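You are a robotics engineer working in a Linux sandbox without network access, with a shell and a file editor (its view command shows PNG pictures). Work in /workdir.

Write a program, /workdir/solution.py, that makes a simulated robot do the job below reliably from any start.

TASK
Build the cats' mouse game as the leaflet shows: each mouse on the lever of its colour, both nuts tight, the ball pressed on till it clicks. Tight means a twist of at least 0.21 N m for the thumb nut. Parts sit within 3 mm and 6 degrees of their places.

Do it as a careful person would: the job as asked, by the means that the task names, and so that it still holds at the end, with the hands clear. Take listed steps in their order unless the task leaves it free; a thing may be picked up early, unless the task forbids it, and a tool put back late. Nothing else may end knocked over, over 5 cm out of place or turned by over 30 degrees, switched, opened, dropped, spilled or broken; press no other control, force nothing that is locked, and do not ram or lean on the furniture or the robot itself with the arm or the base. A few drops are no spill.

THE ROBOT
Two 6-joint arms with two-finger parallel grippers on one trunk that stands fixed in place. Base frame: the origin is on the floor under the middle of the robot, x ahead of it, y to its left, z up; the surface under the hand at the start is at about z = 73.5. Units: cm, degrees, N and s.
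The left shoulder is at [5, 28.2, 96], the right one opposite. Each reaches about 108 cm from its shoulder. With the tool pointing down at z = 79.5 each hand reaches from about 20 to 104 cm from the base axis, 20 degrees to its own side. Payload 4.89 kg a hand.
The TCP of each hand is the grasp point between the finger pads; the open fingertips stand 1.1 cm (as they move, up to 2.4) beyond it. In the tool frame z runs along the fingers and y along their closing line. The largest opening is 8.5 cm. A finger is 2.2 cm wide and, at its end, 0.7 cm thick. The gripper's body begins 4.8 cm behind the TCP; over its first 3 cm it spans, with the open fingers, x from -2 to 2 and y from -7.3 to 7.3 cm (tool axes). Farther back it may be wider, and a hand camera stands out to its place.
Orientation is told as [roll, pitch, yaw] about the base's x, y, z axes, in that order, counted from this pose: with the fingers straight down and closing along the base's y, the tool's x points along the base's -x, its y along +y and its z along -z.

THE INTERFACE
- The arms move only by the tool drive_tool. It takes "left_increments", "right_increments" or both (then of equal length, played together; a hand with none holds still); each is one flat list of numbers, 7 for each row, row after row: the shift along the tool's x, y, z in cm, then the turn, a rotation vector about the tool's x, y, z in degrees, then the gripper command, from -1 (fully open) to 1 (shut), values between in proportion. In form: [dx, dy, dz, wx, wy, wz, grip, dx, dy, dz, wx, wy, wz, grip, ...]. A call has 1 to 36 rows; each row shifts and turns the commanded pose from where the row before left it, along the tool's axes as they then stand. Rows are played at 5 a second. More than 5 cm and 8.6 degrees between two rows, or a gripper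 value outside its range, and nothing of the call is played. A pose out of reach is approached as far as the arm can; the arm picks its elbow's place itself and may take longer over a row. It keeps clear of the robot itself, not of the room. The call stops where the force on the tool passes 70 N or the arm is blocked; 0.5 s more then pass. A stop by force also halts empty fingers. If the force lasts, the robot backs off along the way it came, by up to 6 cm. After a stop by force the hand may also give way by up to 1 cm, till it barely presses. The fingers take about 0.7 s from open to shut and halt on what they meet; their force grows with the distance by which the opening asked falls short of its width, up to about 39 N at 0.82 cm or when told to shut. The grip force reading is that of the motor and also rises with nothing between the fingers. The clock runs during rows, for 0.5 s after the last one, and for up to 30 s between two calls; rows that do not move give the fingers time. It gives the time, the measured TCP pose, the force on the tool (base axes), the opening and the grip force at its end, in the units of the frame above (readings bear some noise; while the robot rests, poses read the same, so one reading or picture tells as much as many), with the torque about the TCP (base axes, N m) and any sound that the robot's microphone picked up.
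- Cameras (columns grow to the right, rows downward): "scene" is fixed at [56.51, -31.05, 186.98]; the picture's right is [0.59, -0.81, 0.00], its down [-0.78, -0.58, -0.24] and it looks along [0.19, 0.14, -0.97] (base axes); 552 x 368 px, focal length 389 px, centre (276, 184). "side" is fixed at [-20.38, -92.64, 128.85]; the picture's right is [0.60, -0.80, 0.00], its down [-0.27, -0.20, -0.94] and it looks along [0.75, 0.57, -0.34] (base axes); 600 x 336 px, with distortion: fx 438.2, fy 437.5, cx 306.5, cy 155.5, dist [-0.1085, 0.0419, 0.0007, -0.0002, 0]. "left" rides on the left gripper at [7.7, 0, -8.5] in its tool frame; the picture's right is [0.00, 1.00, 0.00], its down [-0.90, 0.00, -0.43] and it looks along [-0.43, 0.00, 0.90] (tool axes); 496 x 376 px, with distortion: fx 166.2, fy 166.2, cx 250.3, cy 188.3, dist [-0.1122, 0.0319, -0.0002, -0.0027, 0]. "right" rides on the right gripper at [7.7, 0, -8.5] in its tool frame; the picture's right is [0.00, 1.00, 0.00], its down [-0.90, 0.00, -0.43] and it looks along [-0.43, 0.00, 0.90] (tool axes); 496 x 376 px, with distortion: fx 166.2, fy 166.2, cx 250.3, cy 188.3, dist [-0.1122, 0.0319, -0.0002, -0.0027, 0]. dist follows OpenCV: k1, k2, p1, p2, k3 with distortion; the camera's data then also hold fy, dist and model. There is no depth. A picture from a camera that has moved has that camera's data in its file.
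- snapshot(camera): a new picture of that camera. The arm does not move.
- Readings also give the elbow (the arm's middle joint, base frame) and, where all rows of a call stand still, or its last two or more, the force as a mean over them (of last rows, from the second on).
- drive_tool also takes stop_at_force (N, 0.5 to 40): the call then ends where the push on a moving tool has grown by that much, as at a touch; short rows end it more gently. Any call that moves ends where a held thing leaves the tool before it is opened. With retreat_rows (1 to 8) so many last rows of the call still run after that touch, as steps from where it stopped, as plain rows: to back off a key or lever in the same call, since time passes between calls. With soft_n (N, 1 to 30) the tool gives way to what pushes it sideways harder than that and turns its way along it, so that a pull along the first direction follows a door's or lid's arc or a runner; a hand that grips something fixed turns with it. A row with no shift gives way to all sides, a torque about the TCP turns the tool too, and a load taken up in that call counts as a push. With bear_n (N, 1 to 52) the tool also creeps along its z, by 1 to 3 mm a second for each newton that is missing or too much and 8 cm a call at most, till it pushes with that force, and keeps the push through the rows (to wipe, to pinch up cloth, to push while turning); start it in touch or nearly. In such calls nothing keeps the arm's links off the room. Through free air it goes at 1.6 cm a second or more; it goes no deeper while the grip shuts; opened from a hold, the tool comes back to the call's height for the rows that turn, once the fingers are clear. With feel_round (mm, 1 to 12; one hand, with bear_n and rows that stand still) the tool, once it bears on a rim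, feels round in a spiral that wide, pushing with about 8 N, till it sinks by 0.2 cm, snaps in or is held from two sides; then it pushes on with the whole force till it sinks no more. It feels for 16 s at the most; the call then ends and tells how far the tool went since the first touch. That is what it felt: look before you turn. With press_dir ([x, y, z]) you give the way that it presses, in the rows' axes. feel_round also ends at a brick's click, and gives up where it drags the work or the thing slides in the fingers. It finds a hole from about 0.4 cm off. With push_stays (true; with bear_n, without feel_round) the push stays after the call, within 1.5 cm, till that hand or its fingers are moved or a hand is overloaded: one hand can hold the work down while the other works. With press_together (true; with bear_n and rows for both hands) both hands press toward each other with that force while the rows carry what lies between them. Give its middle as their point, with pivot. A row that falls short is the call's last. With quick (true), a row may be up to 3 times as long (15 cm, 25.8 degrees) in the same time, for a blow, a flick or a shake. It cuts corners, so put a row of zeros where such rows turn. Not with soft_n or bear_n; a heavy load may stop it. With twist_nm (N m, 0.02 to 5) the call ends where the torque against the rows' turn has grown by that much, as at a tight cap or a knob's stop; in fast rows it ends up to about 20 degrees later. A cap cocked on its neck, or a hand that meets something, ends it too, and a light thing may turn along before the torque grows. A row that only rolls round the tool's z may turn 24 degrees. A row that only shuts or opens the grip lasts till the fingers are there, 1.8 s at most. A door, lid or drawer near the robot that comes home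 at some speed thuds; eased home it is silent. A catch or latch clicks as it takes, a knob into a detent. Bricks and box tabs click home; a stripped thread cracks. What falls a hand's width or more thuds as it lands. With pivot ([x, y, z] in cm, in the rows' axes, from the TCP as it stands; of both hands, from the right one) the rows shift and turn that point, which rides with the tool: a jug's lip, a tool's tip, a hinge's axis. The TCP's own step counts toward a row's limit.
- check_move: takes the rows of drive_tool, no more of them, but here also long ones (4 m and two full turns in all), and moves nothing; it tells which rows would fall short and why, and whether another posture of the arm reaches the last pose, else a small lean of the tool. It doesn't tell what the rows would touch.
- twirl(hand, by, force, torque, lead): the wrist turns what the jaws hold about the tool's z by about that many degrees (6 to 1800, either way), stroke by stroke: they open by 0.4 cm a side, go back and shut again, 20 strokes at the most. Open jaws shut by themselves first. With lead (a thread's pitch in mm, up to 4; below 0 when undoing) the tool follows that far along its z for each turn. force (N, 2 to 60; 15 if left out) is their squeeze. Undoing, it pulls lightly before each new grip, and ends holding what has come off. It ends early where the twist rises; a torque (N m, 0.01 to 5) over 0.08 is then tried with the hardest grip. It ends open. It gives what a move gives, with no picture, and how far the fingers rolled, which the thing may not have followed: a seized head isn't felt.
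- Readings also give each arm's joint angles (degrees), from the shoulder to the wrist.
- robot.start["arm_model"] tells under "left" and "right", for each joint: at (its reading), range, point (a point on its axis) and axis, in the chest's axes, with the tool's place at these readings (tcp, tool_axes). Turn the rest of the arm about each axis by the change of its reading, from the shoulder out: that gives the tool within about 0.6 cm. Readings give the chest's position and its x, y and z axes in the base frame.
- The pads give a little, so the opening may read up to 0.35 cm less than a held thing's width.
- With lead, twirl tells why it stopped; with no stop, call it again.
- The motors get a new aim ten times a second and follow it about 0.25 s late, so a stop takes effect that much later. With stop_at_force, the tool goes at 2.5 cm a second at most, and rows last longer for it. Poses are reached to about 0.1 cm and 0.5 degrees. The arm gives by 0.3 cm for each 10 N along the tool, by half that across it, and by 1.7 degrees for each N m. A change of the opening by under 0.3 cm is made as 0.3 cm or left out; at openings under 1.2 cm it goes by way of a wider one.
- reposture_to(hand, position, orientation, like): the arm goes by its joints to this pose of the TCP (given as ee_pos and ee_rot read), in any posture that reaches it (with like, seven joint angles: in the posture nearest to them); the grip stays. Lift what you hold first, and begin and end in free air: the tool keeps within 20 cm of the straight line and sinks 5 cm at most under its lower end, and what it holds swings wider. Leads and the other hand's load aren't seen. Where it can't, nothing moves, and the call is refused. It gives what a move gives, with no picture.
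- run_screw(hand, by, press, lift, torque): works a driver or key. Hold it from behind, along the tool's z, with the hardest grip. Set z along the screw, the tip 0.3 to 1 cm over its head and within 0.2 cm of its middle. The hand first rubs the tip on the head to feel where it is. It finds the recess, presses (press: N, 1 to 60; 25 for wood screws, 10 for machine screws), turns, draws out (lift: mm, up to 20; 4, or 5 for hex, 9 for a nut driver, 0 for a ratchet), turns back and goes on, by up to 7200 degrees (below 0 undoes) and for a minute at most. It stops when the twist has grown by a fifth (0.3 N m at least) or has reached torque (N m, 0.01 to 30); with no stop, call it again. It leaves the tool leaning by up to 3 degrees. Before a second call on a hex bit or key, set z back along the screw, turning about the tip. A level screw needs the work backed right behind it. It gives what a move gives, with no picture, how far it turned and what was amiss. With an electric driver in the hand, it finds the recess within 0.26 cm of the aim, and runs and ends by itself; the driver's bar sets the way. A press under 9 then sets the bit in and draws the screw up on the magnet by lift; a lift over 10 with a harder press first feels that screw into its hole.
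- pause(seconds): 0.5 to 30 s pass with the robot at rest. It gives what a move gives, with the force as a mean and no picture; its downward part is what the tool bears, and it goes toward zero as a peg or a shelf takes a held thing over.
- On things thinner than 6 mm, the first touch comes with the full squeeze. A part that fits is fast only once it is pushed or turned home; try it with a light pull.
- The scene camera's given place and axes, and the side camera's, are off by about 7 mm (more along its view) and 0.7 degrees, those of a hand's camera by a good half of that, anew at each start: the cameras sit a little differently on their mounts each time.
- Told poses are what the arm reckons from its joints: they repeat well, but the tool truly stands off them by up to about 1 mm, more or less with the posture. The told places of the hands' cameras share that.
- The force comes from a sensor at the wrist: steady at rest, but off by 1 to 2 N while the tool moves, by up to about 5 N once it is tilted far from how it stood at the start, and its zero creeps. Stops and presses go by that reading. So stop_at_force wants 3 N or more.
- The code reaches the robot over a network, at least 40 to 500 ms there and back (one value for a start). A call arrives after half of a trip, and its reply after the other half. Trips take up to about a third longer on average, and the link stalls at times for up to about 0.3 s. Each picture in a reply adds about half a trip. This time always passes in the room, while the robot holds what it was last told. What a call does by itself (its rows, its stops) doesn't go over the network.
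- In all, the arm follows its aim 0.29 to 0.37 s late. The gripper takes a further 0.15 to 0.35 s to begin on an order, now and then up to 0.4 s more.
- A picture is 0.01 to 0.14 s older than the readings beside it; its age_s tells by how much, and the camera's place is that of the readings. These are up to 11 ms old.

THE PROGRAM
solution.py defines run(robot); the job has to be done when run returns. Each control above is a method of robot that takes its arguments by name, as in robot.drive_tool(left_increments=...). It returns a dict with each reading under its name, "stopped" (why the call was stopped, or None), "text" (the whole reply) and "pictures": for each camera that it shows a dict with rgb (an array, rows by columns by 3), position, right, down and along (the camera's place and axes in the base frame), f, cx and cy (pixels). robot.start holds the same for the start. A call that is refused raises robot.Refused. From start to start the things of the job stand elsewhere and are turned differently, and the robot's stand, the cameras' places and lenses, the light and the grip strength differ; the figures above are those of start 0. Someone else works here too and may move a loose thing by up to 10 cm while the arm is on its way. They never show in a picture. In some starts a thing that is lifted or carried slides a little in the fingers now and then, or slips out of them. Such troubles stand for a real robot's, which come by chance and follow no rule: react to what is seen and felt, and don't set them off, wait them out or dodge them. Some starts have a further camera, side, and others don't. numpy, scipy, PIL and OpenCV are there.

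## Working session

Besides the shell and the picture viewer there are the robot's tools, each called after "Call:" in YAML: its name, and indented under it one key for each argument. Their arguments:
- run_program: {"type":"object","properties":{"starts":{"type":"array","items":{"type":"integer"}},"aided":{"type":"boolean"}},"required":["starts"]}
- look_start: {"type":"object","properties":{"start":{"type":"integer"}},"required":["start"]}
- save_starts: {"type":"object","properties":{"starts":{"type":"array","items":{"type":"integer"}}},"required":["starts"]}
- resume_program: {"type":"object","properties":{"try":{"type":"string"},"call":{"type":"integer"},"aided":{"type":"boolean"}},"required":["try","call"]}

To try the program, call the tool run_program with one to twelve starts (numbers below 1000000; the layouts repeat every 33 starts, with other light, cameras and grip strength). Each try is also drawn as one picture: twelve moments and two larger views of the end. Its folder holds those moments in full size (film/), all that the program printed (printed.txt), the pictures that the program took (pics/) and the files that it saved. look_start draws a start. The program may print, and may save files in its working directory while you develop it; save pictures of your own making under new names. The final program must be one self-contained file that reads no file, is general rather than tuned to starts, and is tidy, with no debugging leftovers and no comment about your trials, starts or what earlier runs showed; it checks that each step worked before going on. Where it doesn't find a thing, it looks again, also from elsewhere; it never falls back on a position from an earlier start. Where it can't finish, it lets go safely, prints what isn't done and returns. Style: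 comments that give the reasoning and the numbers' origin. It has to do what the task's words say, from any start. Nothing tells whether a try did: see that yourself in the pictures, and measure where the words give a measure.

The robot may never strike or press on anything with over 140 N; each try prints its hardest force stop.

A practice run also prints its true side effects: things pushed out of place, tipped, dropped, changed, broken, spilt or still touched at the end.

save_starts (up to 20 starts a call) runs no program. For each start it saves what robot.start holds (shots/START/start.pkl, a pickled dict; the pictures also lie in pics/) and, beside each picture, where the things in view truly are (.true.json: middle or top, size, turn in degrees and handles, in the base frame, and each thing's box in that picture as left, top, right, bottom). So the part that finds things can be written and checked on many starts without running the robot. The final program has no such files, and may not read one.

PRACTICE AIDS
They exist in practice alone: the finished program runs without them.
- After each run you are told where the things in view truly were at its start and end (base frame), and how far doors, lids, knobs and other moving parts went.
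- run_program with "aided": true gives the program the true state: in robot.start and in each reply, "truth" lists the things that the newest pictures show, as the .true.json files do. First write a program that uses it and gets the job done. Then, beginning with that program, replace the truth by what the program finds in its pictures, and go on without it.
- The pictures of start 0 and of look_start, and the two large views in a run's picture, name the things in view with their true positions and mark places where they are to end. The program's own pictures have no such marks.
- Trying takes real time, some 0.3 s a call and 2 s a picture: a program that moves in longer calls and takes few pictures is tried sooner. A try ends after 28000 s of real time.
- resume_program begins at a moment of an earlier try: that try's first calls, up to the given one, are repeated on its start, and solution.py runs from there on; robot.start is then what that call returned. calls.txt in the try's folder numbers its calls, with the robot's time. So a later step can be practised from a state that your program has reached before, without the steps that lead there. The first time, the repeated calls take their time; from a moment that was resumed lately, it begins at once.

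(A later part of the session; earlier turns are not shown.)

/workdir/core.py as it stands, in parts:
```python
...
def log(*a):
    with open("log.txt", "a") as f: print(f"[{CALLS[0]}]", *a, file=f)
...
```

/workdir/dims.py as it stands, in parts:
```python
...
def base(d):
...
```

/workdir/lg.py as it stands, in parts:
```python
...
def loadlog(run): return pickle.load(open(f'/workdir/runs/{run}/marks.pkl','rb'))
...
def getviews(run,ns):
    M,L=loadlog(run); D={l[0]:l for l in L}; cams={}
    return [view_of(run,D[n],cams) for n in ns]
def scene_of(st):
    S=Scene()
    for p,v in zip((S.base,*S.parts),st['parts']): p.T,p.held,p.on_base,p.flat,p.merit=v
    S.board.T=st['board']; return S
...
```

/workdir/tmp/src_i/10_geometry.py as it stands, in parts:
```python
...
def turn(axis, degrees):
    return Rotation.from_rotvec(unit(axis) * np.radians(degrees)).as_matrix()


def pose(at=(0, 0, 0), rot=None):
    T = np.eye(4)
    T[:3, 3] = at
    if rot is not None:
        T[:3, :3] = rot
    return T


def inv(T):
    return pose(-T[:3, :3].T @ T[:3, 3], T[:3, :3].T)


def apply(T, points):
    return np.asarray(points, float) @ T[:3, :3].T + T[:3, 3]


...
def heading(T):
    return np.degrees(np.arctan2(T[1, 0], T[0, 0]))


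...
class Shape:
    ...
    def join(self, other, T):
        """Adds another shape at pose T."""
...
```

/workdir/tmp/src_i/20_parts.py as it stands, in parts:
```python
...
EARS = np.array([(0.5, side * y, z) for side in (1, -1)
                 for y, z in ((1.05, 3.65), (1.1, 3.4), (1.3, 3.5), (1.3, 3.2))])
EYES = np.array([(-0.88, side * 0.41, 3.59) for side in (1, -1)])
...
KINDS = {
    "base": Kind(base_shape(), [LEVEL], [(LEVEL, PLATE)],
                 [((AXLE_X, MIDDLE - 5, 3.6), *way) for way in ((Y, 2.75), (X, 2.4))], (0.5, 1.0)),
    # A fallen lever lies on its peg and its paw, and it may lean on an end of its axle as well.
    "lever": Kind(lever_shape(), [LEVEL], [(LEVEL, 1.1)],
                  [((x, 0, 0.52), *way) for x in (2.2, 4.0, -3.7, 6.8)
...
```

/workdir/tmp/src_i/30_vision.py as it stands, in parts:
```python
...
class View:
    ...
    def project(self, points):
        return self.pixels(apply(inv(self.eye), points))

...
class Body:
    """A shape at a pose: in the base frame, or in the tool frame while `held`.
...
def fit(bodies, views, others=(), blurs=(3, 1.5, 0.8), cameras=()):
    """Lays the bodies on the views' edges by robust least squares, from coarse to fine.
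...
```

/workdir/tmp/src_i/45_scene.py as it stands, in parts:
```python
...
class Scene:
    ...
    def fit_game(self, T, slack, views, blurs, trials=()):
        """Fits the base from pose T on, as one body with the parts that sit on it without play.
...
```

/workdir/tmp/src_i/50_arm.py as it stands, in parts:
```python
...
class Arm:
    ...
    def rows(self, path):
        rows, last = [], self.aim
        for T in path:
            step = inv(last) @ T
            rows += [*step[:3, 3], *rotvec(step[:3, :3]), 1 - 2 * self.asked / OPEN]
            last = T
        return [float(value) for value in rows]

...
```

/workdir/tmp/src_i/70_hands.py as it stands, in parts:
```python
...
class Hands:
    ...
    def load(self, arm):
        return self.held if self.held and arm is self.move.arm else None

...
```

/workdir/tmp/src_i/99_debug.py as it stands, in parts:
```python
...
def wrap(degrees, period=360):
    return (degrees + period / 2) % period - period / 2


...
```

```bash
cd /workdir && cat > tmp/ends.py <<'EOF'
import sys,glob,json,cv2,numpy as np,os
# crop of the final scene picture around the game, for each try of a batch
ims=[]
for d in sorted(glob.glob(f'/workdir/runs/{sys.argv[1]}_start*')):
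    f=cv2.imread(d+'/film.png'); ims.append(None)
    im=cv2.imread(sorted(glob.glob(d+'/film/*.png'))[-1]); print(os.path.basename(d),im.shape,end='; ')
    ims[-1]=im
cv2.imwrite('/workdir/tmp/end0.png',ims[0])
EOF
python3 tmp/ends.py 052; ls runs/052_start114/pics | tail -6
```

```text
052_start109 (400, 640, 3); 052_start110 (400, 640, 3); 052_start111 (400, 640, 3); 052_start112 (400, 640, 3); 052_start113 (400, 640, 3); 052_start114 (400, 640, 3); 052_start115 (400, 640, 3); 052_start116 (400, 640, 3); 052_start117 (400, 640, 3); 052_start118 (400, 640, 3); 052_start119 (400, 640, 3); 052_start120 (400, 640, 3); 856_right.json
856_right.png
858_right.json
858_right.png
868_right.json
868_right.png
```

```bash
cd /workdir && cat > tmp/ends.py <<'EOF'
import sys,glob,json,cv2,numpy as np,os
# the third-last hand picture (all drums on, ball about to go on) and the last one, per try
ims=[]
for d in sorted(glob.glob(f'/workdir/runs/{sys.argv[1]}_start*')):
    im=cv2.imread(sorted(glob.glob(d+'/film/*.png'))[-1])
    hsv=cv2.cvtColor(im,cv2.COLOR_BGR2HSV)
    c=im[110:290,250:470]; c=cv2.resize(c,None,fx=1.7,fy=1.7,interpolation=cv2.INTER_CUBIC)
    cv2.putText(c,d.split('start')[-1],(5,20),0,0.7,(255,255,255),2); ims.append(c)
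while len(ims)%4: ims.append(0*ims[0])
cv2.imwrite('/workdir/tmp/ends.png',np.vstack([np.hstack(ims[i:i+4]) for i in range(0,len(ims),4)]))
EOF
python3 tmp/ends.py 052
```

```text
(no output)
```

View /workdir/tmp/ends.png

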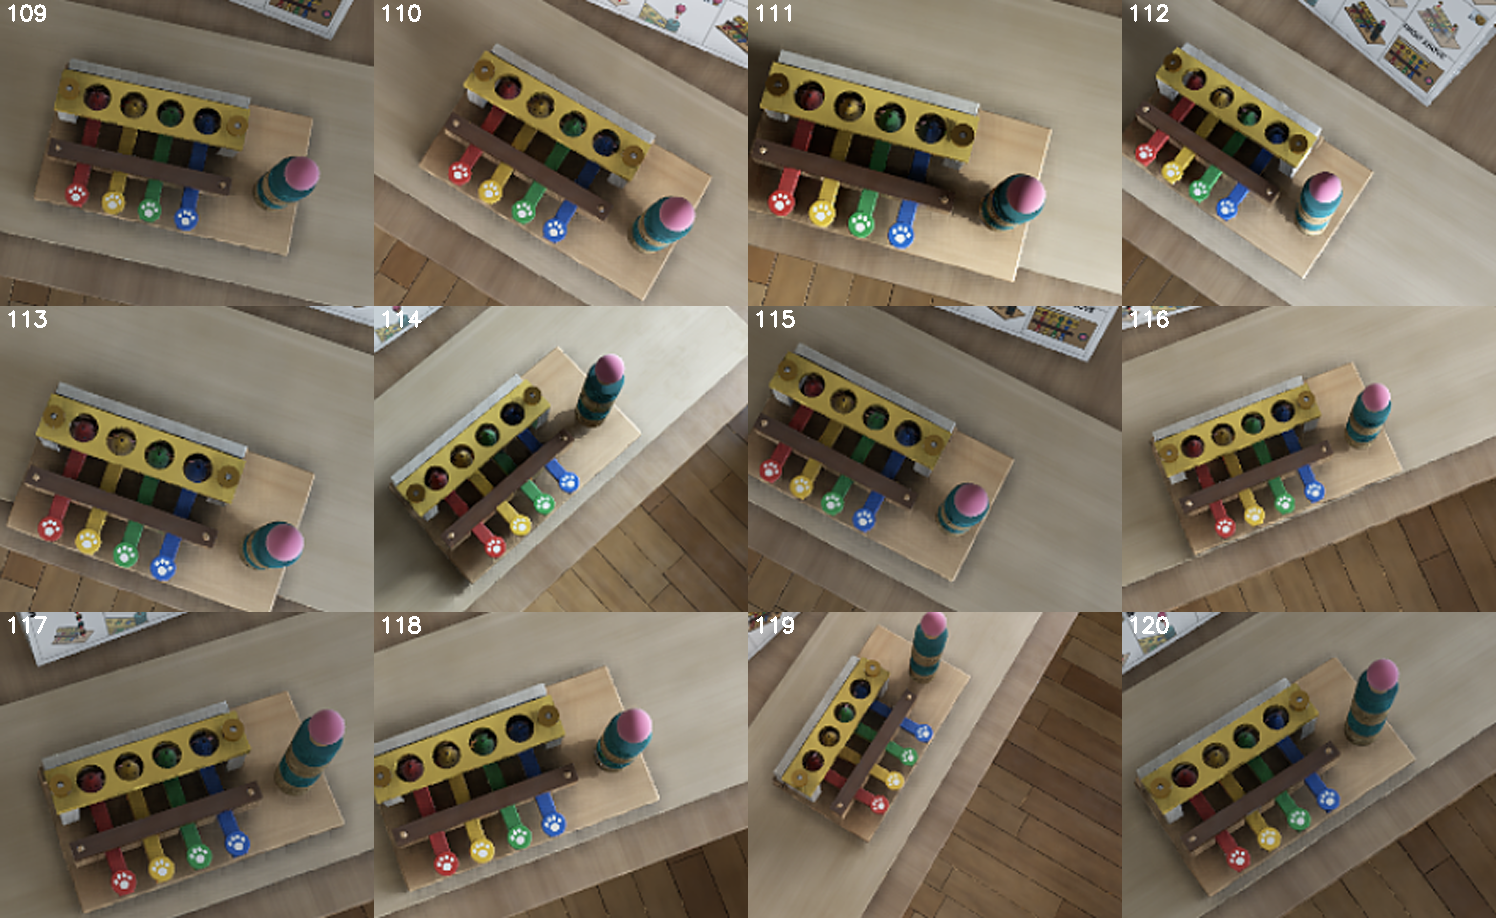

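```bash
cd /workdir && cat > tmp/v6.py <<'EOF'
import sys,glob,re; sys.path.insert(0,'/workdir')
from lg import *
data=[]
for d in sorted(glob.glob('/workdir/runs/051_*'))+['/workdir/runs/050_start97']:
    run=d.split('/')[-1]; M,L=loadlog(run); snaps=[l for l in L if l[1]=='snapshot']; out=[]
    last={}
    for l in snaps:
        for t in l[3].get('truth') or []: last[t['name']]=t
    for line_ in open(d+'/log.txt'):
        m=re.match(r'\[(\d+)\]\s+facing (\w+) (\S+) (\S+) (\[.*\])',line_)
        if not m: continue
        n,col,val=int(m[1]),m[2],float(m[3]); ls=[l for l in snaps if l[0]<=n][-3:]
        t={x['name']:x for l in ls for x in l[3]['truth']}
        if col+' mouse' not in t: continue
        tr=wrap(t[col+' mouse']['yaw']-t['beech base']['yaw']); end=wrap(last[col+' mouse']['yaw']-last['beech base']['yaw'])
        out.append(f"{col[0]} {val:4.1f} t{tr:3.0f} e{end:3.0f} {m[5]:12}"); data.append((run,[l[0] for l in ls],col,val,tr,t[col+' mouse']['yaw']))
    print(run[4:],' | '.join(out))
e=np.array([x[3]-x[4] for x in data]); print(len(e),e.mean(),e.std(),abs(e).max())
pickle.dump(data,open('tmp/facedata.pkl','wb'))
EOF
python3 tmp/v6.py
```

```text
start100 r -2.2 t -1 e -1 [-2, 0, -3]  | y  1.6 t  1 e  1 [1, 3, 1]    | g  1.1 t  2 e  2 [3, -1, 1]   | b -1.4 t -1 e -1 [-2, -2, 0] 
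start101 r -4.1 t -1 e  1 [-5, -3, -3] | r -8.3 t -7 e  1 [-7, -8, -9] | r  0.2 t  1 e  1 [1, -1, -1]  | y -0.4 t  0 e  0 [1, -1, -1]  | g -0.9 t  0 e  0 [-3, 0, 1]   | b  0.8 t  1 e  1 [1, 4, 0]   
start102 r -0.4 t  1 e  1 [2, 1, -2]   | y  0.2 t  0 e  0 [1, -1, -2]  | g  1.3 t  1 e  1 [3, 0, -1]   | b  1.6 t  2 e  1 [3, 0, 2]   
start103 r  1.1 t  1 e  1 [2, 1, 1]    | y  0.1 t -2 e -2 [1, 0, -1]   | g -0.8 t  0 e  0 [0, -4, -3]  | b  0.8 t  1 e  1 [1, -1, 2]  
start104 r -1.8 t  1 e  1 [1, 2, -4]   | y -0.3 t  2 e  2 [1, -1, 0]   | g  0.4 t  1 e  2 [0, 1, -1]   | b  0.9 t  2 e  2 [1, 3, -1]  
start105 r -2.8 t -3 e -3 [-3, -6, -2] | y -2.7 t -2 e -2 [-3, -1, -3] | g  0.2 t  1 e  1 [1, 0, 0]    | b  0.9 t  0 e  0 [2, -1, 1]  
start106 r -1.6 t  0 e  0 [-3, -1, -4] | y -0.6 t  0 e  0 [-1, 0, -2]  | g  1.9 t  3 e  3 [0, 2, 3]    | b  1.9 t  2 e  2 [3, -3, 5]  
start107 r -1.2 t  1 e  1 [1, 1, -2]   | y -3.1 t  0 e  0 [-2, -4, -6] | g -1.7 t  1 e  1 [-2, -2, -2] | b  1.8 t  4 e  4 [2, 0, 5]   
start108 r -1.4 t  0 e  0 [0, -2, -1]  | y -4.2 t -1 e  4 [-2, -6, -6] | y  4.1 t  4 e  4 [4, 4, 2]    | y -5.9 t -4 e  4 [-8, -5, -3] | y  4.1 t  4 e  4 [7, 3, 2]    | g -0.0 t  1 e  1 [0, 2, -4]   | b  1.8 t  3 e  3 [4, 3, 0]   
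start99 r -1.2 t -1 e -1 [-3, 1, -1]  | y -0.3 t -2 e -2 [3, -1, -8]  | g  0.9 t -1 e  0 [1, 1, -2]   | b -0.6 t -1 e  0 [-1, -2, -1]
start97 y -7.0 t -7 e -2 [-7, -8, -6] | y -0.2 t -2 e -2 [1, -1, -2]  | g  6.8 t  8 e -4 [7, 7, 7]    | g -3.7 t -4 e -4 [-5, -3, -7] | g -4.2 t -4 e -4 [-4, -2, -6] | b -5.4 t -7 e -2 [-4, -5, -8] | b -0.9 t -2 e -2 [-1, 0, -3] 
52 -0.5923076923076925 1.2843505024010196 3.2
```

```bash
cd /workdir && cat > tmp/v7.py <<'EOF'
import sys,glob,re; sys.path.insert(0,'/workdir')
from lg import *
data=pickle.load(open('tmp/facedata.pkl','rb')); cases=[]
for run,ns,col,val,tr,yaw in data:
    V=getviews(run,ns); st=V[-1].state; S=scene_of(st); S.built[:]=[S.parts[k] for k in st['built']]
    m=[p for p in S.parts if p.name==col+' mouse'][0]
    body=Body(m.shape,m.T,(0.2,0.2,0.1,1,1,1),part=m)
    game=S.fit_game(S.base.T,(0.3,0.3,0.08,0.2,0.2,1),V,(4,2,1,0.6),[body])
    T=body.T@pose(rot=turn(Z,tr-heading(inv(game.T)@body.T)))
    for v in V: v.state=None; v.truth=None
    cases.append((run,col,val,tr,T,V))
pickle.dump(cases,open('tmp/facecases.pkl','wb'))
EOF
python3 tmp/v7.py; ls -la tmp/facecases.pkl; cat > tmp/v8.py <<'EOF'
import sys,glob,re; sys.path.insert(0,'/workdir')
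from lg import *
cases=pickle.load(open('tmp/facecases.pkl','rb')); rows=[]
for k in map(int,sys.argv[1:]):
    run,col,val,tr,T,V=cases[k]; ims=[]
    for v in V:
        b=Body(KINDS['mouse'].shape,T,(0.15,0.15,0.05,.01,.01,.01)); fit([b],[v],(),(1.5,1,.7))
        c=v.project(apply(b.T,(0,0,3.2))); x,y=(c-24).astype(int); s=5
        im=cv2.resize(v.rgb[y:y+48,x:x+48],None,fx=s,fy=s,interpolation=cv2.INTER_CUBIC).copy()
        for P in (EARS,EYES,np.array([[0,0,4.6]])):
            for p in v.project(apply(b.T,P)): cv2.circle(im,tuple(np.round((p-(x,y)+.5)*s-.5).astype(int)),1,(0,255,255),-1)
        ims.append(im)
    print(k,run,col,val,tr); rows.append(np.hstack(ims))
cv2.imwrite('tmp/mice.png',np.vstack([np.hstack(rows[i:i+2]) for i in range(0,len(rows),2)])[:,:,::-1])
EOF
python3 tmp/v8.py 4 18 30 31 32 35 42 43
```

```text
-rw-r--r-- 1 agent agent 902063236 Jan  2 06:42 tmp/facecases.pkl
4 051_start101 red -4.1 -1.0
18 051_start104 red -1.8 1.0
30 051_start107 red -1.2 1.0
31 051_start107 yellow -3.1 0.0
32 051_start107 green -1.7 1.0
35 051_start108 yellow -4.2 -1.0
42 051_start99 yellow -0.3 -2.0
43 051_start99 green 0.9 -1.0
```

View /workdir/tmp/mice.png

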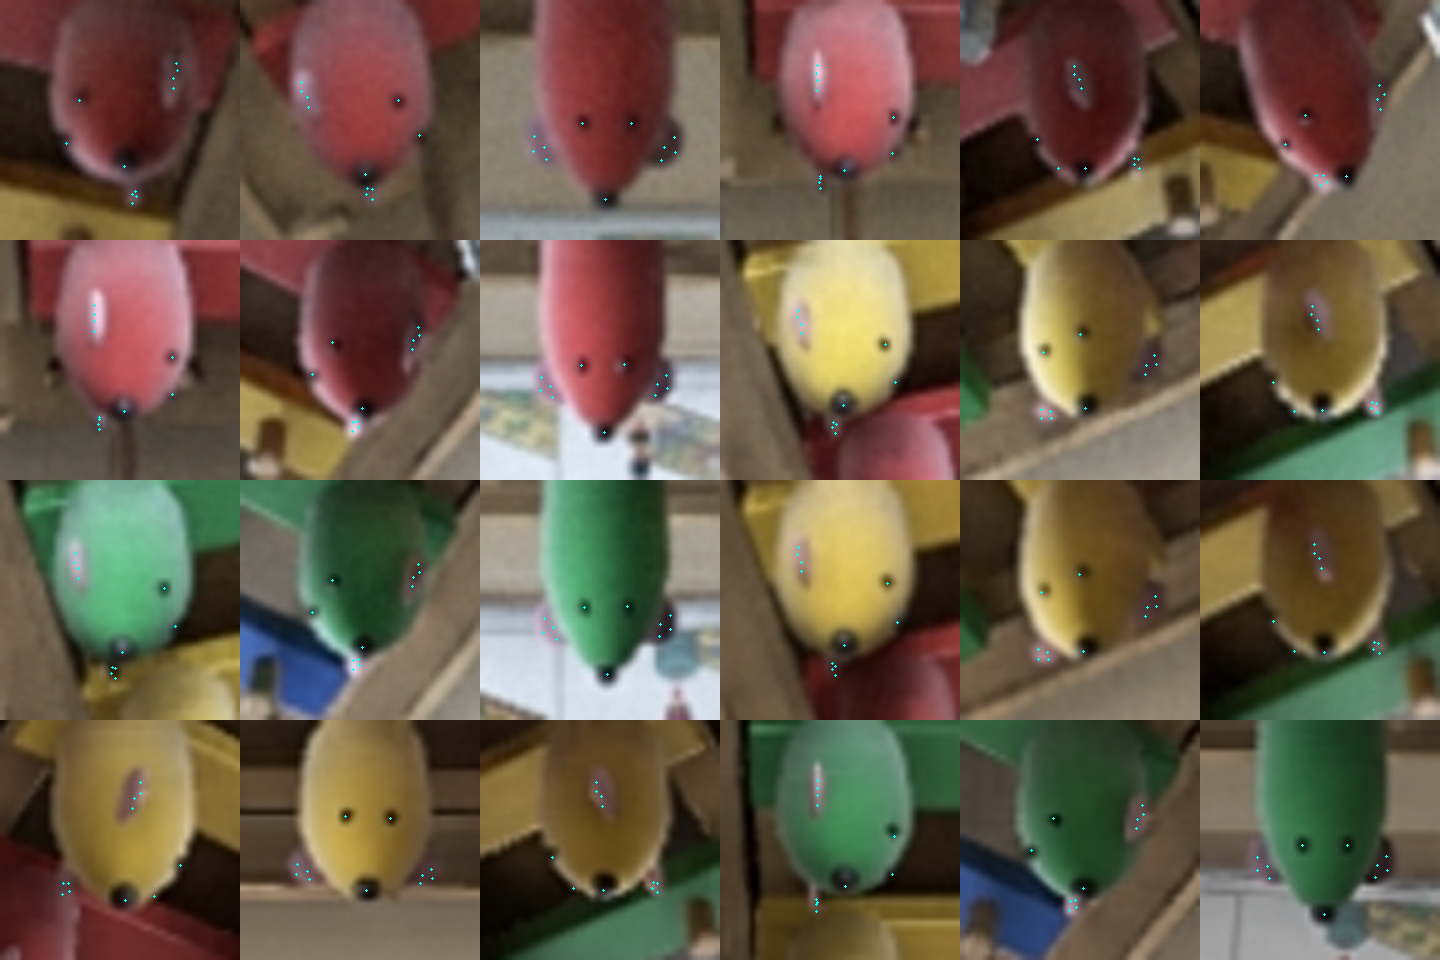

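```bash
cd /workdir; cmp solution.py tmp/final_i.py && echo same; wc -l solution.py; grep -n "def face_front" -A75 src/80_build.py
```

```text
same
2394 solution.py
338:    def face_front(self, arm, mouse):
339-        """A mouse may turn as it is carried. Seen from three sides, its turn shows to about 1.5
340-        degrees; where that may be near the 6 allowed, it is turned back on its peg."""
341-        scene, left_over = self.scene, 0
342-
343-        def off(T):
344-            return heading(inv(scene.base.T) @ T)
345-
346-        for twists in range(6):
347-            views = [arm.look()]
348-            while len(views) < 3:
349-                views.append(self.look_at(arm, mouse.centre, views, but=mouse))
350-            body = Body(mouse.shape, mouse.T, (0.2, 0.2, 0.1, 1, 1, 1), part=mouse)
351-            self.see_with_game(views, body)
352-            mouse.T = facing(body, views, 25)
353-            log("   facing", mouse.colour, round(off(mouse.T), 1), round(body.support, 2), [round(off(facing(body, [v], 25))) for v in views])  # DBG
354-            if abs(off(mouse.T)) < 4 or body.support < 0.5 or twists == 5:
355-                break
356-            # The pads turn it by some degrees as they shut, in part alike each time.
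357-            left_over += 0.6 * off(mouse.T) * bool(twists)
358-            holds = Holds([arm], mouse.kind, [mouse.T], Ground(scene, mouse))
359-            move = plan_move(holds, holds)
360-            if not move:
361-                raise Setback(f"the {mouse.name} cannot be turned on its peg")
362-            self.grasp(mouse, move, views)
363-            twist = off(arm.tool @ mouse.T) + left_over
364-            log("   twist", round(twist, 1))  # DBG
365-            arm.go(turned(arm.aim, -twist * Z, (arm.aim @ mouse.T)[:3, 3]))
366-            self.release(arm, move.wide)
367-            mouse.missed = 0
368-        if abs(off(mouse.T)) > 6 and body.support > 0.5:
369-            raise Setback(f"the {mouse.name} does not face its paw")
370-
371-    def check_seat(self, arm, part, place):
372-        """Sees whether the part has stayed in its place; in doubt, also from two other sides."""
373-        scene, views = self.scene, [arm.look()]
374-        for allowed in 0.3, 0.42:
375-            body = Body(part.shape, scene.base.T @ place, (0.2, 0.2, 0.1, 1, 1, 1), part=part)
376-            base = self.see_with_game(views, body)
377-            seen, cloud = inv(base.T) @ body.T, part.shape.cloud
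378-            off = np.linalg.norm(apply(seen, cloud) - apply(place, cloud), axis=1).max()
379-            log("   seated", (seen - place)[:3, 3], rotvec(seen[:3, :3] @ place[:3, :3].T), f"off {off:.2f} sup {body.support:.2f} {base.support:.2f} base", base.T[:3, 3], rotvec(base.T[:3, :3]))  # DBG
380-            if body.support > 0.5 and off < allowed:
381-                part.on_base = place if part.sort in SNUG else seen
382-                scene.built.append(part)
383-                scene.move_base(base.T)
384-                return
385-            while len(views) < 3:
386-                views.append(self.look_at(arm, part.centre, views, but=part))
387-        raise Setback(f"the {part.name} does not sit in its place")
388-
389-    def persist(self, action):
390-        """Does the action; after a setback the hand is emptied and the base is seen anew."""
391-        for arm in self.arms:
392-            arm.shunned = []
393-        for self.attempt in range(12):
394-            try:
395-                if self.held:
396-                    self.put_back()
397-                self.move = None
398-                if self.attempt and self.scene.base.T is not None:
399-                    self.look_at_base()
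400-                return action()
401-            except Exception as setback:  # also a refused call, or a reckoning that has failed
402-                print(f"Setback: {setback}.")
403-                log("SETBACK", setback, "" if isinstance(setback, Setback) else "!!!! " + traceback.format_exc())  # DBG
404-                if self.last and self.last not in (self.scene.base, *self.scene.built):
405-                    self.last.upset()
406-                self.last = None
407-                if self.move:
408-                    move = self.move
409-                    move.arm.shunned += [move.start @ move.grip, move.goal @ move.grip]
410-        raise Setback("there were too many setbacks")
411-
412-    def finish(self):
413-        """Puts down what is still held, and takes both hands away from the game."""
```

```bash
cd /workdir; grep -n "def facing" -B3 -A90 src/40_find.py
```

```text
123-    return sorted(showing, key=lambda v: np.linalg.norm(v.eye[:3, 3] - point))[:count]
124-
125-
126:def facing(mouse, views, within=180):
127-    """The pose of a fitted mouse, spun about its own axis by up to `within` degrees so that its
128-    eyes and ears fit too."""
129-    angles = np.arange(-within, within)
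130-    spins, score = [pose(rot=turn(Z, a)) for a in angles], np.zeros(len(angles))
131-    for view in views:
132-        # An error of 0.1 in its place would pass for 5 degrees, so it is fitted to each view anew.
133-        body = Body(mouse.shape, mouse.pose_in(view), (0.15, 0.15, 0.05, 0.01, 0.01, 0.01))
134-        fit([body], [view], (), (1.5, 1, 0.7))
135-        T, eye = body.T, view.eye[:3, 3]
136-        scale = view.focal[0] / np.linalg.norm(T[:3, 3] - eye)  # pixels to the cm
137-        off = view.colours[..., :2] - COLOURS["ear"][:2]
138-        pink, dark = np.exp(-np.sum(off * off, 2) / 0.125), 0.5 - view.colours[..., 2] / 5
139-        # Each counts by how it stands out from a patch some times its size, against what a sure
140-        # find gives: where one is due in plain sight but is missing, that speaks against the spin.
141-        for marks, image, patch, sure in (EARS, pink, 1.6, 0.4), (EYES, dark, 0.8, 0.05):
142-            image = np.clip(255 * image, 0, 255).astype(np.uint8)
143-            around = cv2.medianBlur(image, int(patch * scale) // 2 * 2 + 1)
144-            points = np.vstack([apply(T @ S, marks) for S in spins])
145-            found = sample((image.astype(np.float32) - around) / 255 / sure, view.project(points))
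146-            seen = ~(hidden(points, eye, mouse.shape, T, -0.05)
147-                     | hidden(points, eye, gripper(view.opening), view.true_tool, 0.1))
148-            score += np.reshape(seen * (np.clip(found, 0, 2) - 0.2), (len(spins), -1)).mean(1)
149-    return mouse.T @ spins[np.argmax(gaussian_filter1d(score, 2, mode="wrap") - 1e-4 * abs(angles))]
150-
151-
152-def pointing(ball, views, others):
153-    """The pose of a fitted ball, turned so that its collar fits too. The sphere fits at any turn,
154-    so here only the collar's edges count; with too few of them, the pose stays."""
155-    collar, best = ball_shape(weight=0), (4.0, ball.T)
156-    for R in (LEVEL, *(S @ KINDS["ball"].rests[1][0][:3, :3] for S in SPINS)):
157-        body = Body(collar, pose(ball.T[:3, 3], R), (0.1, 0.1, 0.1, 4, 4, 5))
158-        fit([body], views, others, (2, 1))
159-        best = max(best, ((body.support - 0.45) * body.seen, body.T), key=lambda entry: entry[0])
160-    return best[1]
161-
162-
```

```bash
cd /workdir; wc -l src/*.py; grep -n "facing" src/*.py; grep -n "def grasp" -A75 src/70*.py
```

```text
   184 src/10_geometry.py
   202 src/20_parts.py
   250 src/30_vision.py
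   162 src/40_find.py
   308 src/45_scene.py
   125 src/50_arm.py
   347 src/60_plan.py
    19 src/65_steps.py
   393 src/70_hands.py
   438 src/80_build.py
   104 src/99_debug.py
  2532 total
src/40_find.py:126:def facing(mouse, views, within=180):
src/70_hands.py:176:                    part.T = facing(part, views)
src/70_hands.py:197:            body.T = facing(body, views)
src/80_build.py:352:            mouse.T = facing(body, views, 25)
src/80_build.py:353:            log("   facing", mouse.colour, round(off(mouse.T), 1), round(body.support, 2), [round(off(facing(body, [v], 25))) for v in views])  # DBG
180:    def grasp(self, part, move, views):
181-        """Grips the part as planned, after a last look from just above it."""
182-        arm, grip = move.arm, inv(part.T) @ move.start @ move.grip
183-        self.move, part.missed = move, part.missed + 1
184-        views = ([v for v in views if v.camera is arm.camera]
185-                 or [self.look_at(arm, part.centre, but=part)])
186-        closing = (part.T @ grip)[:3, 1]
187-        back = RISE * unit(Z - closing * closing[2])
188-        arm.asked = move.wide
189-        self.travel(arm, shifted(part.T @ grip, back))
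190-        arm.grip(move.wide)
191-        views.append(arm.look())
192-        slack = (0.3, 0.3, 0.02, 0.2, 0.2, 3) if part.flat else (0.3, 0.3, 0.3, 4, 4, 4)
193-        body, _ = self.scene.judge(part, part.T, views, slack, (2, 1.2, 0.8))
194-        # Only its edges count here: in the hand's shadow the colour is lost.
195-        merit = self.scene.judge(part, body.T, views[-1:], ARM_SLACK, (1.2,))[0].support
196-        if part.sort == "mouse" and part.lean < 5:
197-            body.T = facing(body, views)
198-        log("take", part.name, arm.name, "angles", angles_of(body.T @ grip), "shift", body.T[:3, 3] - part.T[:3, 3], f"{apart(body.T, part.T)[1]:.1f}deg merit {merit:.2f}")  # DBG
199-        if merit < 0.5 or apart(body.T, part.T)[0] > 0.6 or apart(body.T, part.T)[1] > 15:
200-            raise Setback(f"the {part.name} is not where it was")
201-        self.close_on(part, move, body.T @ grip, back)
202-
203-    def take(self, part, move, views):
204-        """Grips a loose part and gets it ready to be carried off."""
205-        self.grasp(part, move, views)
206-        arm, tool = move.arm, move.arm.aim
207-        # What lies on the game may be caught in it, and the game must not come up with it.
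208-        if self.scene.over_base(tool[:3, 3]):
209-            gap = Ground(self.scene).gap(apply(tool @ part.T, part.shape.cloud), 0.2)
210-            if arm.go(shifted(arm.aim, (1.5 - min(gap, 0)) * Z), step=0.3, stop_at_force=6):
211-                self.check_hold(arm)
212-                arm.go(tool)
213-                self.release(arm, move.wide)
214-                raise Setback(f"the {part.name} is caught")
215-        self.last, part.missed = part, 0
216-        self.draw_in(arm, part)
217-
218-    def draw_in(self, arm, part):
219-        """Brings a part that was taken near the table's edge inward, low and slowly, before it is
220-        lifted: if it slipped out over the edge, it would be lost."""
221-        scene, ground, start = self.scene, Ground(self.scene), arm.aim
222-        cloud = apply(start @ part.T, part.shape.cloud)
223-        middle = apply(start @ part.T, part.kind.middle)
224-        # Risks are summed over rows; lifting it and getting away takes some 10.
225-        least, path = 10 * scene.peril(part, middle), []
226-        for way in ring(24) if least > 1 else ():
227-            shifts = [k * way for k in range(15) if arm.reaches(shifted(start, k * way + RISE * Z))]
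228-            room = [min(ground.gap(cloud + shift, 0.4),
229-                        ground.room(arm, shifted(start, shift), self.width)) for shift in shifts]
230-            lifts = np.maximum.accumulate(0.6 - np.array(room + room[-1:]))[1:]  # a step ahead
231-            risk, so_far = 0, []
232-            for shift, lift in takewhile(lambda entry: entry[1] < 4, zip(shifts, lifts)):
233-                risk += scene.peril(part, middle + shift, max(lift, 0)) + 0.05
234-                so_far.append(shifted(start, shift + max(lift, 0.6) * Z))
235-                if risk + 10 * scene.peril(part, middle + shift) < least:
236-                    least, path = risk + 10 * scene.peril(part, middle + shift), list(so_far)
237-        if path:
238-            log("   draw in", path[-1][:3, 3] - start[:3, 3], round(least, 2), round(10 * scene.peril(part, middle), 2))  # DBG
239-            arm.go(path[0], *path, step=1.5)
240-            self.check_hold(arm)
241-
242-    def close_on(self, part, move, tool, back):
243-        """Brings the open hand to the tool pose, against the direction `back`, and grips."""
244-        arm = move.arm
245-        arm.go(shifted(tool, back * 0.9))
246-        stopped = arm.go(tool, step=0.5, stop_at_force=TOUCH)
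247-        if stopped and apart(arm.tool, tool)[0] > 0.25:
248-            arm.go(shifted(tool, back))
249-            raise Setback(f"the fingers met something beside the {part.name}")
250-        # A hard grip would squeeze the ball's bore oval, and then it would not go on its pin.
251-        width = move.width - 0.3 * part.kind.soft
252-        arm.grip(width if part.kind.soft else 0)
253-        for _ in range(3):  # now and then the jaws overshoot by a mm or two
254-            if part.kind.soft and arm.opening < width - 0.05:
255-                arm.grip(move.width + 0.5)
```

```bash
cd /workdir; grep -n "facing\|twist" runs/051*/log.txt runs/050*/log.txt | cut -c1-170 | head -120
```

```text
runs/051_start100/log.txt:75:[231]    facing red -2.2 0.66 [-2, 0, -3]
runs/051_start100/log.txt:92:[271]    facing yellow 1.6 0.75 [1, 3, 1]
runs/051_start100/log.txt:102:[296]    facing green 1.1 0.66 [3, -1, 1]
runs/051_start100/log.txt:114:[326]    facing blue -1.4 0.78 [-2, -2, 0]
runs/051_start100/log.txt:169:[446]    twirl [-0.11 -0.05 -0.16] [0.6 1.9 3.4] ['fingers rolled: 937.0', 'strokes: 8', 'stopped: the twist at the wrist rose to the torque
runs/051_start100/log.txt:183:[483]    twirl [-0.18  0.   -0.17] [  0.2   1.2 -28.9] ['fingers rolled: 964.0', 'strokes: 8', 'stopped: the twist at the wrist rose to the 
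runs/051_start101/log.txt:84:[265]    facing red -4.1 0.69 [-5, -3, -3]
runs/051_start101/log.txt:87:[271]    twist -3.0
runs/051_start101/log.txt:88:[279]    facing red -8.3 0.73 [-7, -8, -9]
runs/051_start101/log.txt:91:[285]    twist -15.5
runs/051_start101/log.txt:92:[293]    facing red 0.2 0.7 [1, -1, -1]
runs/051_start101/log.txt:105:[327]    facing yellow -0.4 0.75 [1, -1, -1]
runs/051_start101/log.txt:117:[353]    facing green -0.9 0.68 [-3, 0, 1]
runs/051_start101/log.txt:128:[382]    facing blue 0.8 0.79 [1, 4, 0]
runs/051_start101/log.txt:184:[508]    twirl [-0.13  0.1  -0.2 ] [  0.4   0.1 -16.6] ['fingers rolled: 954.0', 'strokes: 8', 'stopped: the twist at the wrist rose to the 
runs/051_start101/log.txt:198:[545]    twirl [-0.16  0.04 -0.15] [  0.3   1.1 -31.8] ['fingers rolled: 965.0', 'strokes: 8', 'stopped: the twist at the wrist rose to the 
runs/051_start102/log.txt:78:[243]    facing red -0.4 0.66 [2, 1, -2]
runs/051_start102/log.txt:89:[272]    facing yellow 0.2 0.69 [1, -1, -2]
runs/051_start102/log.txt:99:[296]    facing green 1.3 0.71 [3, 0, -1]
runs/051_start102/log.txt:109:[324]    facing blue 1.6 0.71 [3, 0, 2]
runs/051_start102/log.txt:193:[543]    twirl [-0.05 -0.01 -0.23] [ 0.3 -1.1 15.2] ['fingers rolled: 936.0', 'strokes: 8', 'stopped: the twist at the wrist rose to the tor
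runs/051_start102/log.txt:207:[580]    twirl [-0.03  0.04 -0.  ] [ -0.2   1.  -32.6] ['fingers rolled: 967.0', 'strokes: 8', 'stopped: the twist at the wrist rose to the 
runs/051_start103/log.txt:79:[245]    facing red 1.1 0.7 [2, 1, 1]
runs/051_start103/log.txt:89:[270]    facing yellow 0.1 0.64 [1, 0, -1]
runs/051_start103/log.txt:102:[301]    facing green -0.8 0.75 [0, -4, -3]
runs/051_start103/log.txt:113:[327]    facing blue 0.8 0.74 [1, -1, 2]
runs/051_start103/log.txt:184:[493]    twirl [-0.07  0.03 -0.13] [  0.8   0.1 -16.3] ['fingers rolled: 955.0', 'strokes: 8', 'stopped: the twist at the wrist rose to the 
runs/051_start103/log.txt:206:[554]    twirl [-0.08  0.05 -0.23] [ -0.1   0.8 -42.4] ['fingers rolled: 977.0', 'strokes: 8', 'stopped: the twist at the wrist rose to the 
runs/051_start104/log.txt:232:[620]    facing red -1.8 0.72 [1, 2, -4]
runs/051_start104/log.txt:254:[861]    facing yellow -0.3 0.77 [1, -1, 0]
runs/051_start104/log.txt:264:[886]    facing green 0.4 0.75 [0, 1, -1]
runs/051_start104/log.txt:287:[960]    facing blue 0.9 0.79 [1, 3, -1]
runs/051_start104/log.txt:349:[1107]    twirl [-0.18 -0.02 -0.08] [ -0.4   0.3 -57.2] ['fingers rolled: 976.0', 'strokes: 8', 'stopped: the twist at the wrist rose to the
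runs/051_start104/log.txt:365:[1148]    twirl [-0.09 -0.04 -0.09] [ -0.3  -0.3 -87.4] ['fingers rolled: 103.0', 'strokes: 3', 'stopped: the twist at the wrist rose to the
runs/051_start105/log.txt:81:[246]    facing red -2.8 0.65 [-3, -6, -2]
runs/051_start105/log.txt:92:[275]    facing yellow -2.7 0.74 [-3, -1, -3]
runs/051_start105/log.txt:103:[301]    facing green 0.2 0.69 [1, 0, 0]
runs/051_start105/log.txt:115:[331]    facing blue 0.9 0.69 [2, -1, 1]
runs/051_start105/log.txt:174:[466]    twirl [-0.08  0.03 -0.13] [  0.4   1.4 -44. ] ['fingers rolled: 976.0', 'strokes: 8', 'stopped: the twist at the wrist rose to the 
runs/051_start105/log.txt:188:[502]    twirl [-0.09  0.11 -0.09] [ -0.3   0.3 -51.2] ['fingers rolled: 995.0', 'strokes: 8', 'stopped: the twist at the wrist rose to the 
runs/051_start106/log.txt:137:[479]    facing red -1.6 0.72 [-3, -1, -4]
runs/051_start106/log.txt:148:[505]    facing yellow -0.6 0.77 [-1, 0, -2]
runs/051_start106/log.txt:158:[530]    facing green 1.9 0.69 [0, 2, 3]
runs/051_start106/log.txt:172:[565]    facing blue 1.9 0.74 [3, -3, 5]
runs/051_start106/log.txt:240:[729]    twirl [ 0.09 -0.1  -0.19] [ -0.6   0.5 -42.9] ['fingers rolled: 975.0', 'strokes: 8', 'stopped: the twist at the wrist rose to the 
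runs/051_start106/log.txt:254:[765]    twirl [-0.09  0.07 -0.15] [ -0.4   1.2 -17.1] ['fingers rolled: 969.0', 'strokes: 8', 'stopped: the twist at the wrist rose to the 
runs/051_start107/log.txt:71:[221]    facing red -1.2 0.79 [1, 1, -2]
runs/051_start107/log.txt:82:[250]    facing yellow -3.1 0.76 [-2, -4, -6]
runs/051_start107/log.txt:93:[275]    facing green -1.7 0.78 [-2, -2, -2]
runs/051_start107/log.txt:103:[303]    facing blue 1.8 0.69 [2, 0, 5]
runs/051_start107/log.txt:169:[457]    twirl [-0.07  0.1  -0.23] [  0.1   1.  -37.5] ['fingers rolled: 975.0', 'strokes: 8', 'stopped: the twist at the wrist rose to the 
runs/051_start107/log.txt:183:[493]    twirl [-0.01 -0.01 -0.06] [ -0.1   1.2 -33.5] ['fingers rolled: 970.0', 'strokes: 8', 'stopped: the twist at the wrist rose to the 
runs/051_start108/log.txt:95:[327]    facing red -1.4 0.68 [0, -2, -1]
runs/051_start108/log.txt:107:[356]    facing yellow -4.2 0.77 [-2, -6, -6]
runs/051_start108/log.txt:110:[362]    twist -4.1
runs/051_start108/log.txt:111:[370]    facing yellow 4.1 0.75 [4, 4, 2]
runs/051_start108/log.txt:114:[376]    twist 8.2
runs/051_start108/log.txt:115:[384]    facing yellow -5.9 0.76 [-8, -5, -3]
runs/051_start108/log.txt:118:[390]    twist -7.7
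runs/051_start108/log.txt:119:[398]    facing yellow 4.1 0.71 [7, 3, 2]
runs/051_start108/log.txt:130:[424]    facing green -0.0 0.68 [0, 2, -4]
runs/051_start108/log.txt:141:[450]    facing blue 1.8 0.75 [4, 3, 0]
runs/051_start108/log.txt:206:[597]    twirl [ 0.06  0.04 -0.23] [  0.3   1.1 -16. ] ['fingers rolled: 953.0', 'strokes: 8', 'stopped: the twist at the wrist rose to the 
runs/051_start108/log.txt:220:[634]    twirl [-0.04  0.06 -0.14] [ -0.4   1.6 -36.5] ['fingers rolled: 984.0', 'strokes: 8', 'stopped: the twist at the wrist rose to the 
runs/051_start99/log.txt:74:[230]    facing red -1.2 0.79 [-3, 1, -1]
runs/051_start99/log.txt:84:[258]    facing yellow -0.3 0.81 [3, -1, -8]
runs/051_start99/log.txt:95:[283]    facing green 0.9 0.77 [1, 1, -2]
runs/051_start99/log.txt:111:[326]    facing blue -0.6 0.79 [-1, -2, -1]
runs/051_start99/log.txt:176:[473]    twirl [-0.11  0.01 -0.09] [  0.8   1.  -34.4] ['fingers rolled: 976.0', 'strokes: 8', 'stopped: the twist at the wrist rose to the t
runs/051_start99/log.txt:194:[526]    twirl [-0.07  0.05 -0.07] [ -0.3   0.9 -19.5] ['fingers rolled: 970.0', 'strokes: 8', 'stopped: the twist at the wrist rose to the t
runs/050_start97/log.txt:4:[324]    facing yellow -7.0 0.73 [-7, -8, -6]
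runs/050_start97/log.txt:7:[330]    twist -5.7
runs/050_start97/log.txt:8:[338]    facing yellow -0.2 0.75 [1, -1, -2]
runs/050_start97/log.txt:19:[364]    facing green 6.8 0.8 [7, 7, 7]
runs/050_start97/log.txt:22:[370]    twist 6.8
runs/050_start97/log.txt:23:[378]    facing green -3.7 0.83 [-5, -3, -7]
runs/050_start97/log.txt:26:[384]    twist -3.4
runs/050_start97/log.txt:27:[392]    facing green -4.2 0.84 [-4, -2, -6]
runs/050_start97/log.txt:30:[398]    twist -4.3
runs/050_start97/log.txt:40:[426]    facing blue -5.4 0.76 [-4, -5, -8]
runs/050_start97/log.txt:43:[432]    twist -5.3
runs/050_start97/log.txt:44:[440]    facing blue -0.9 0.78 [-1, 0, -3]
```

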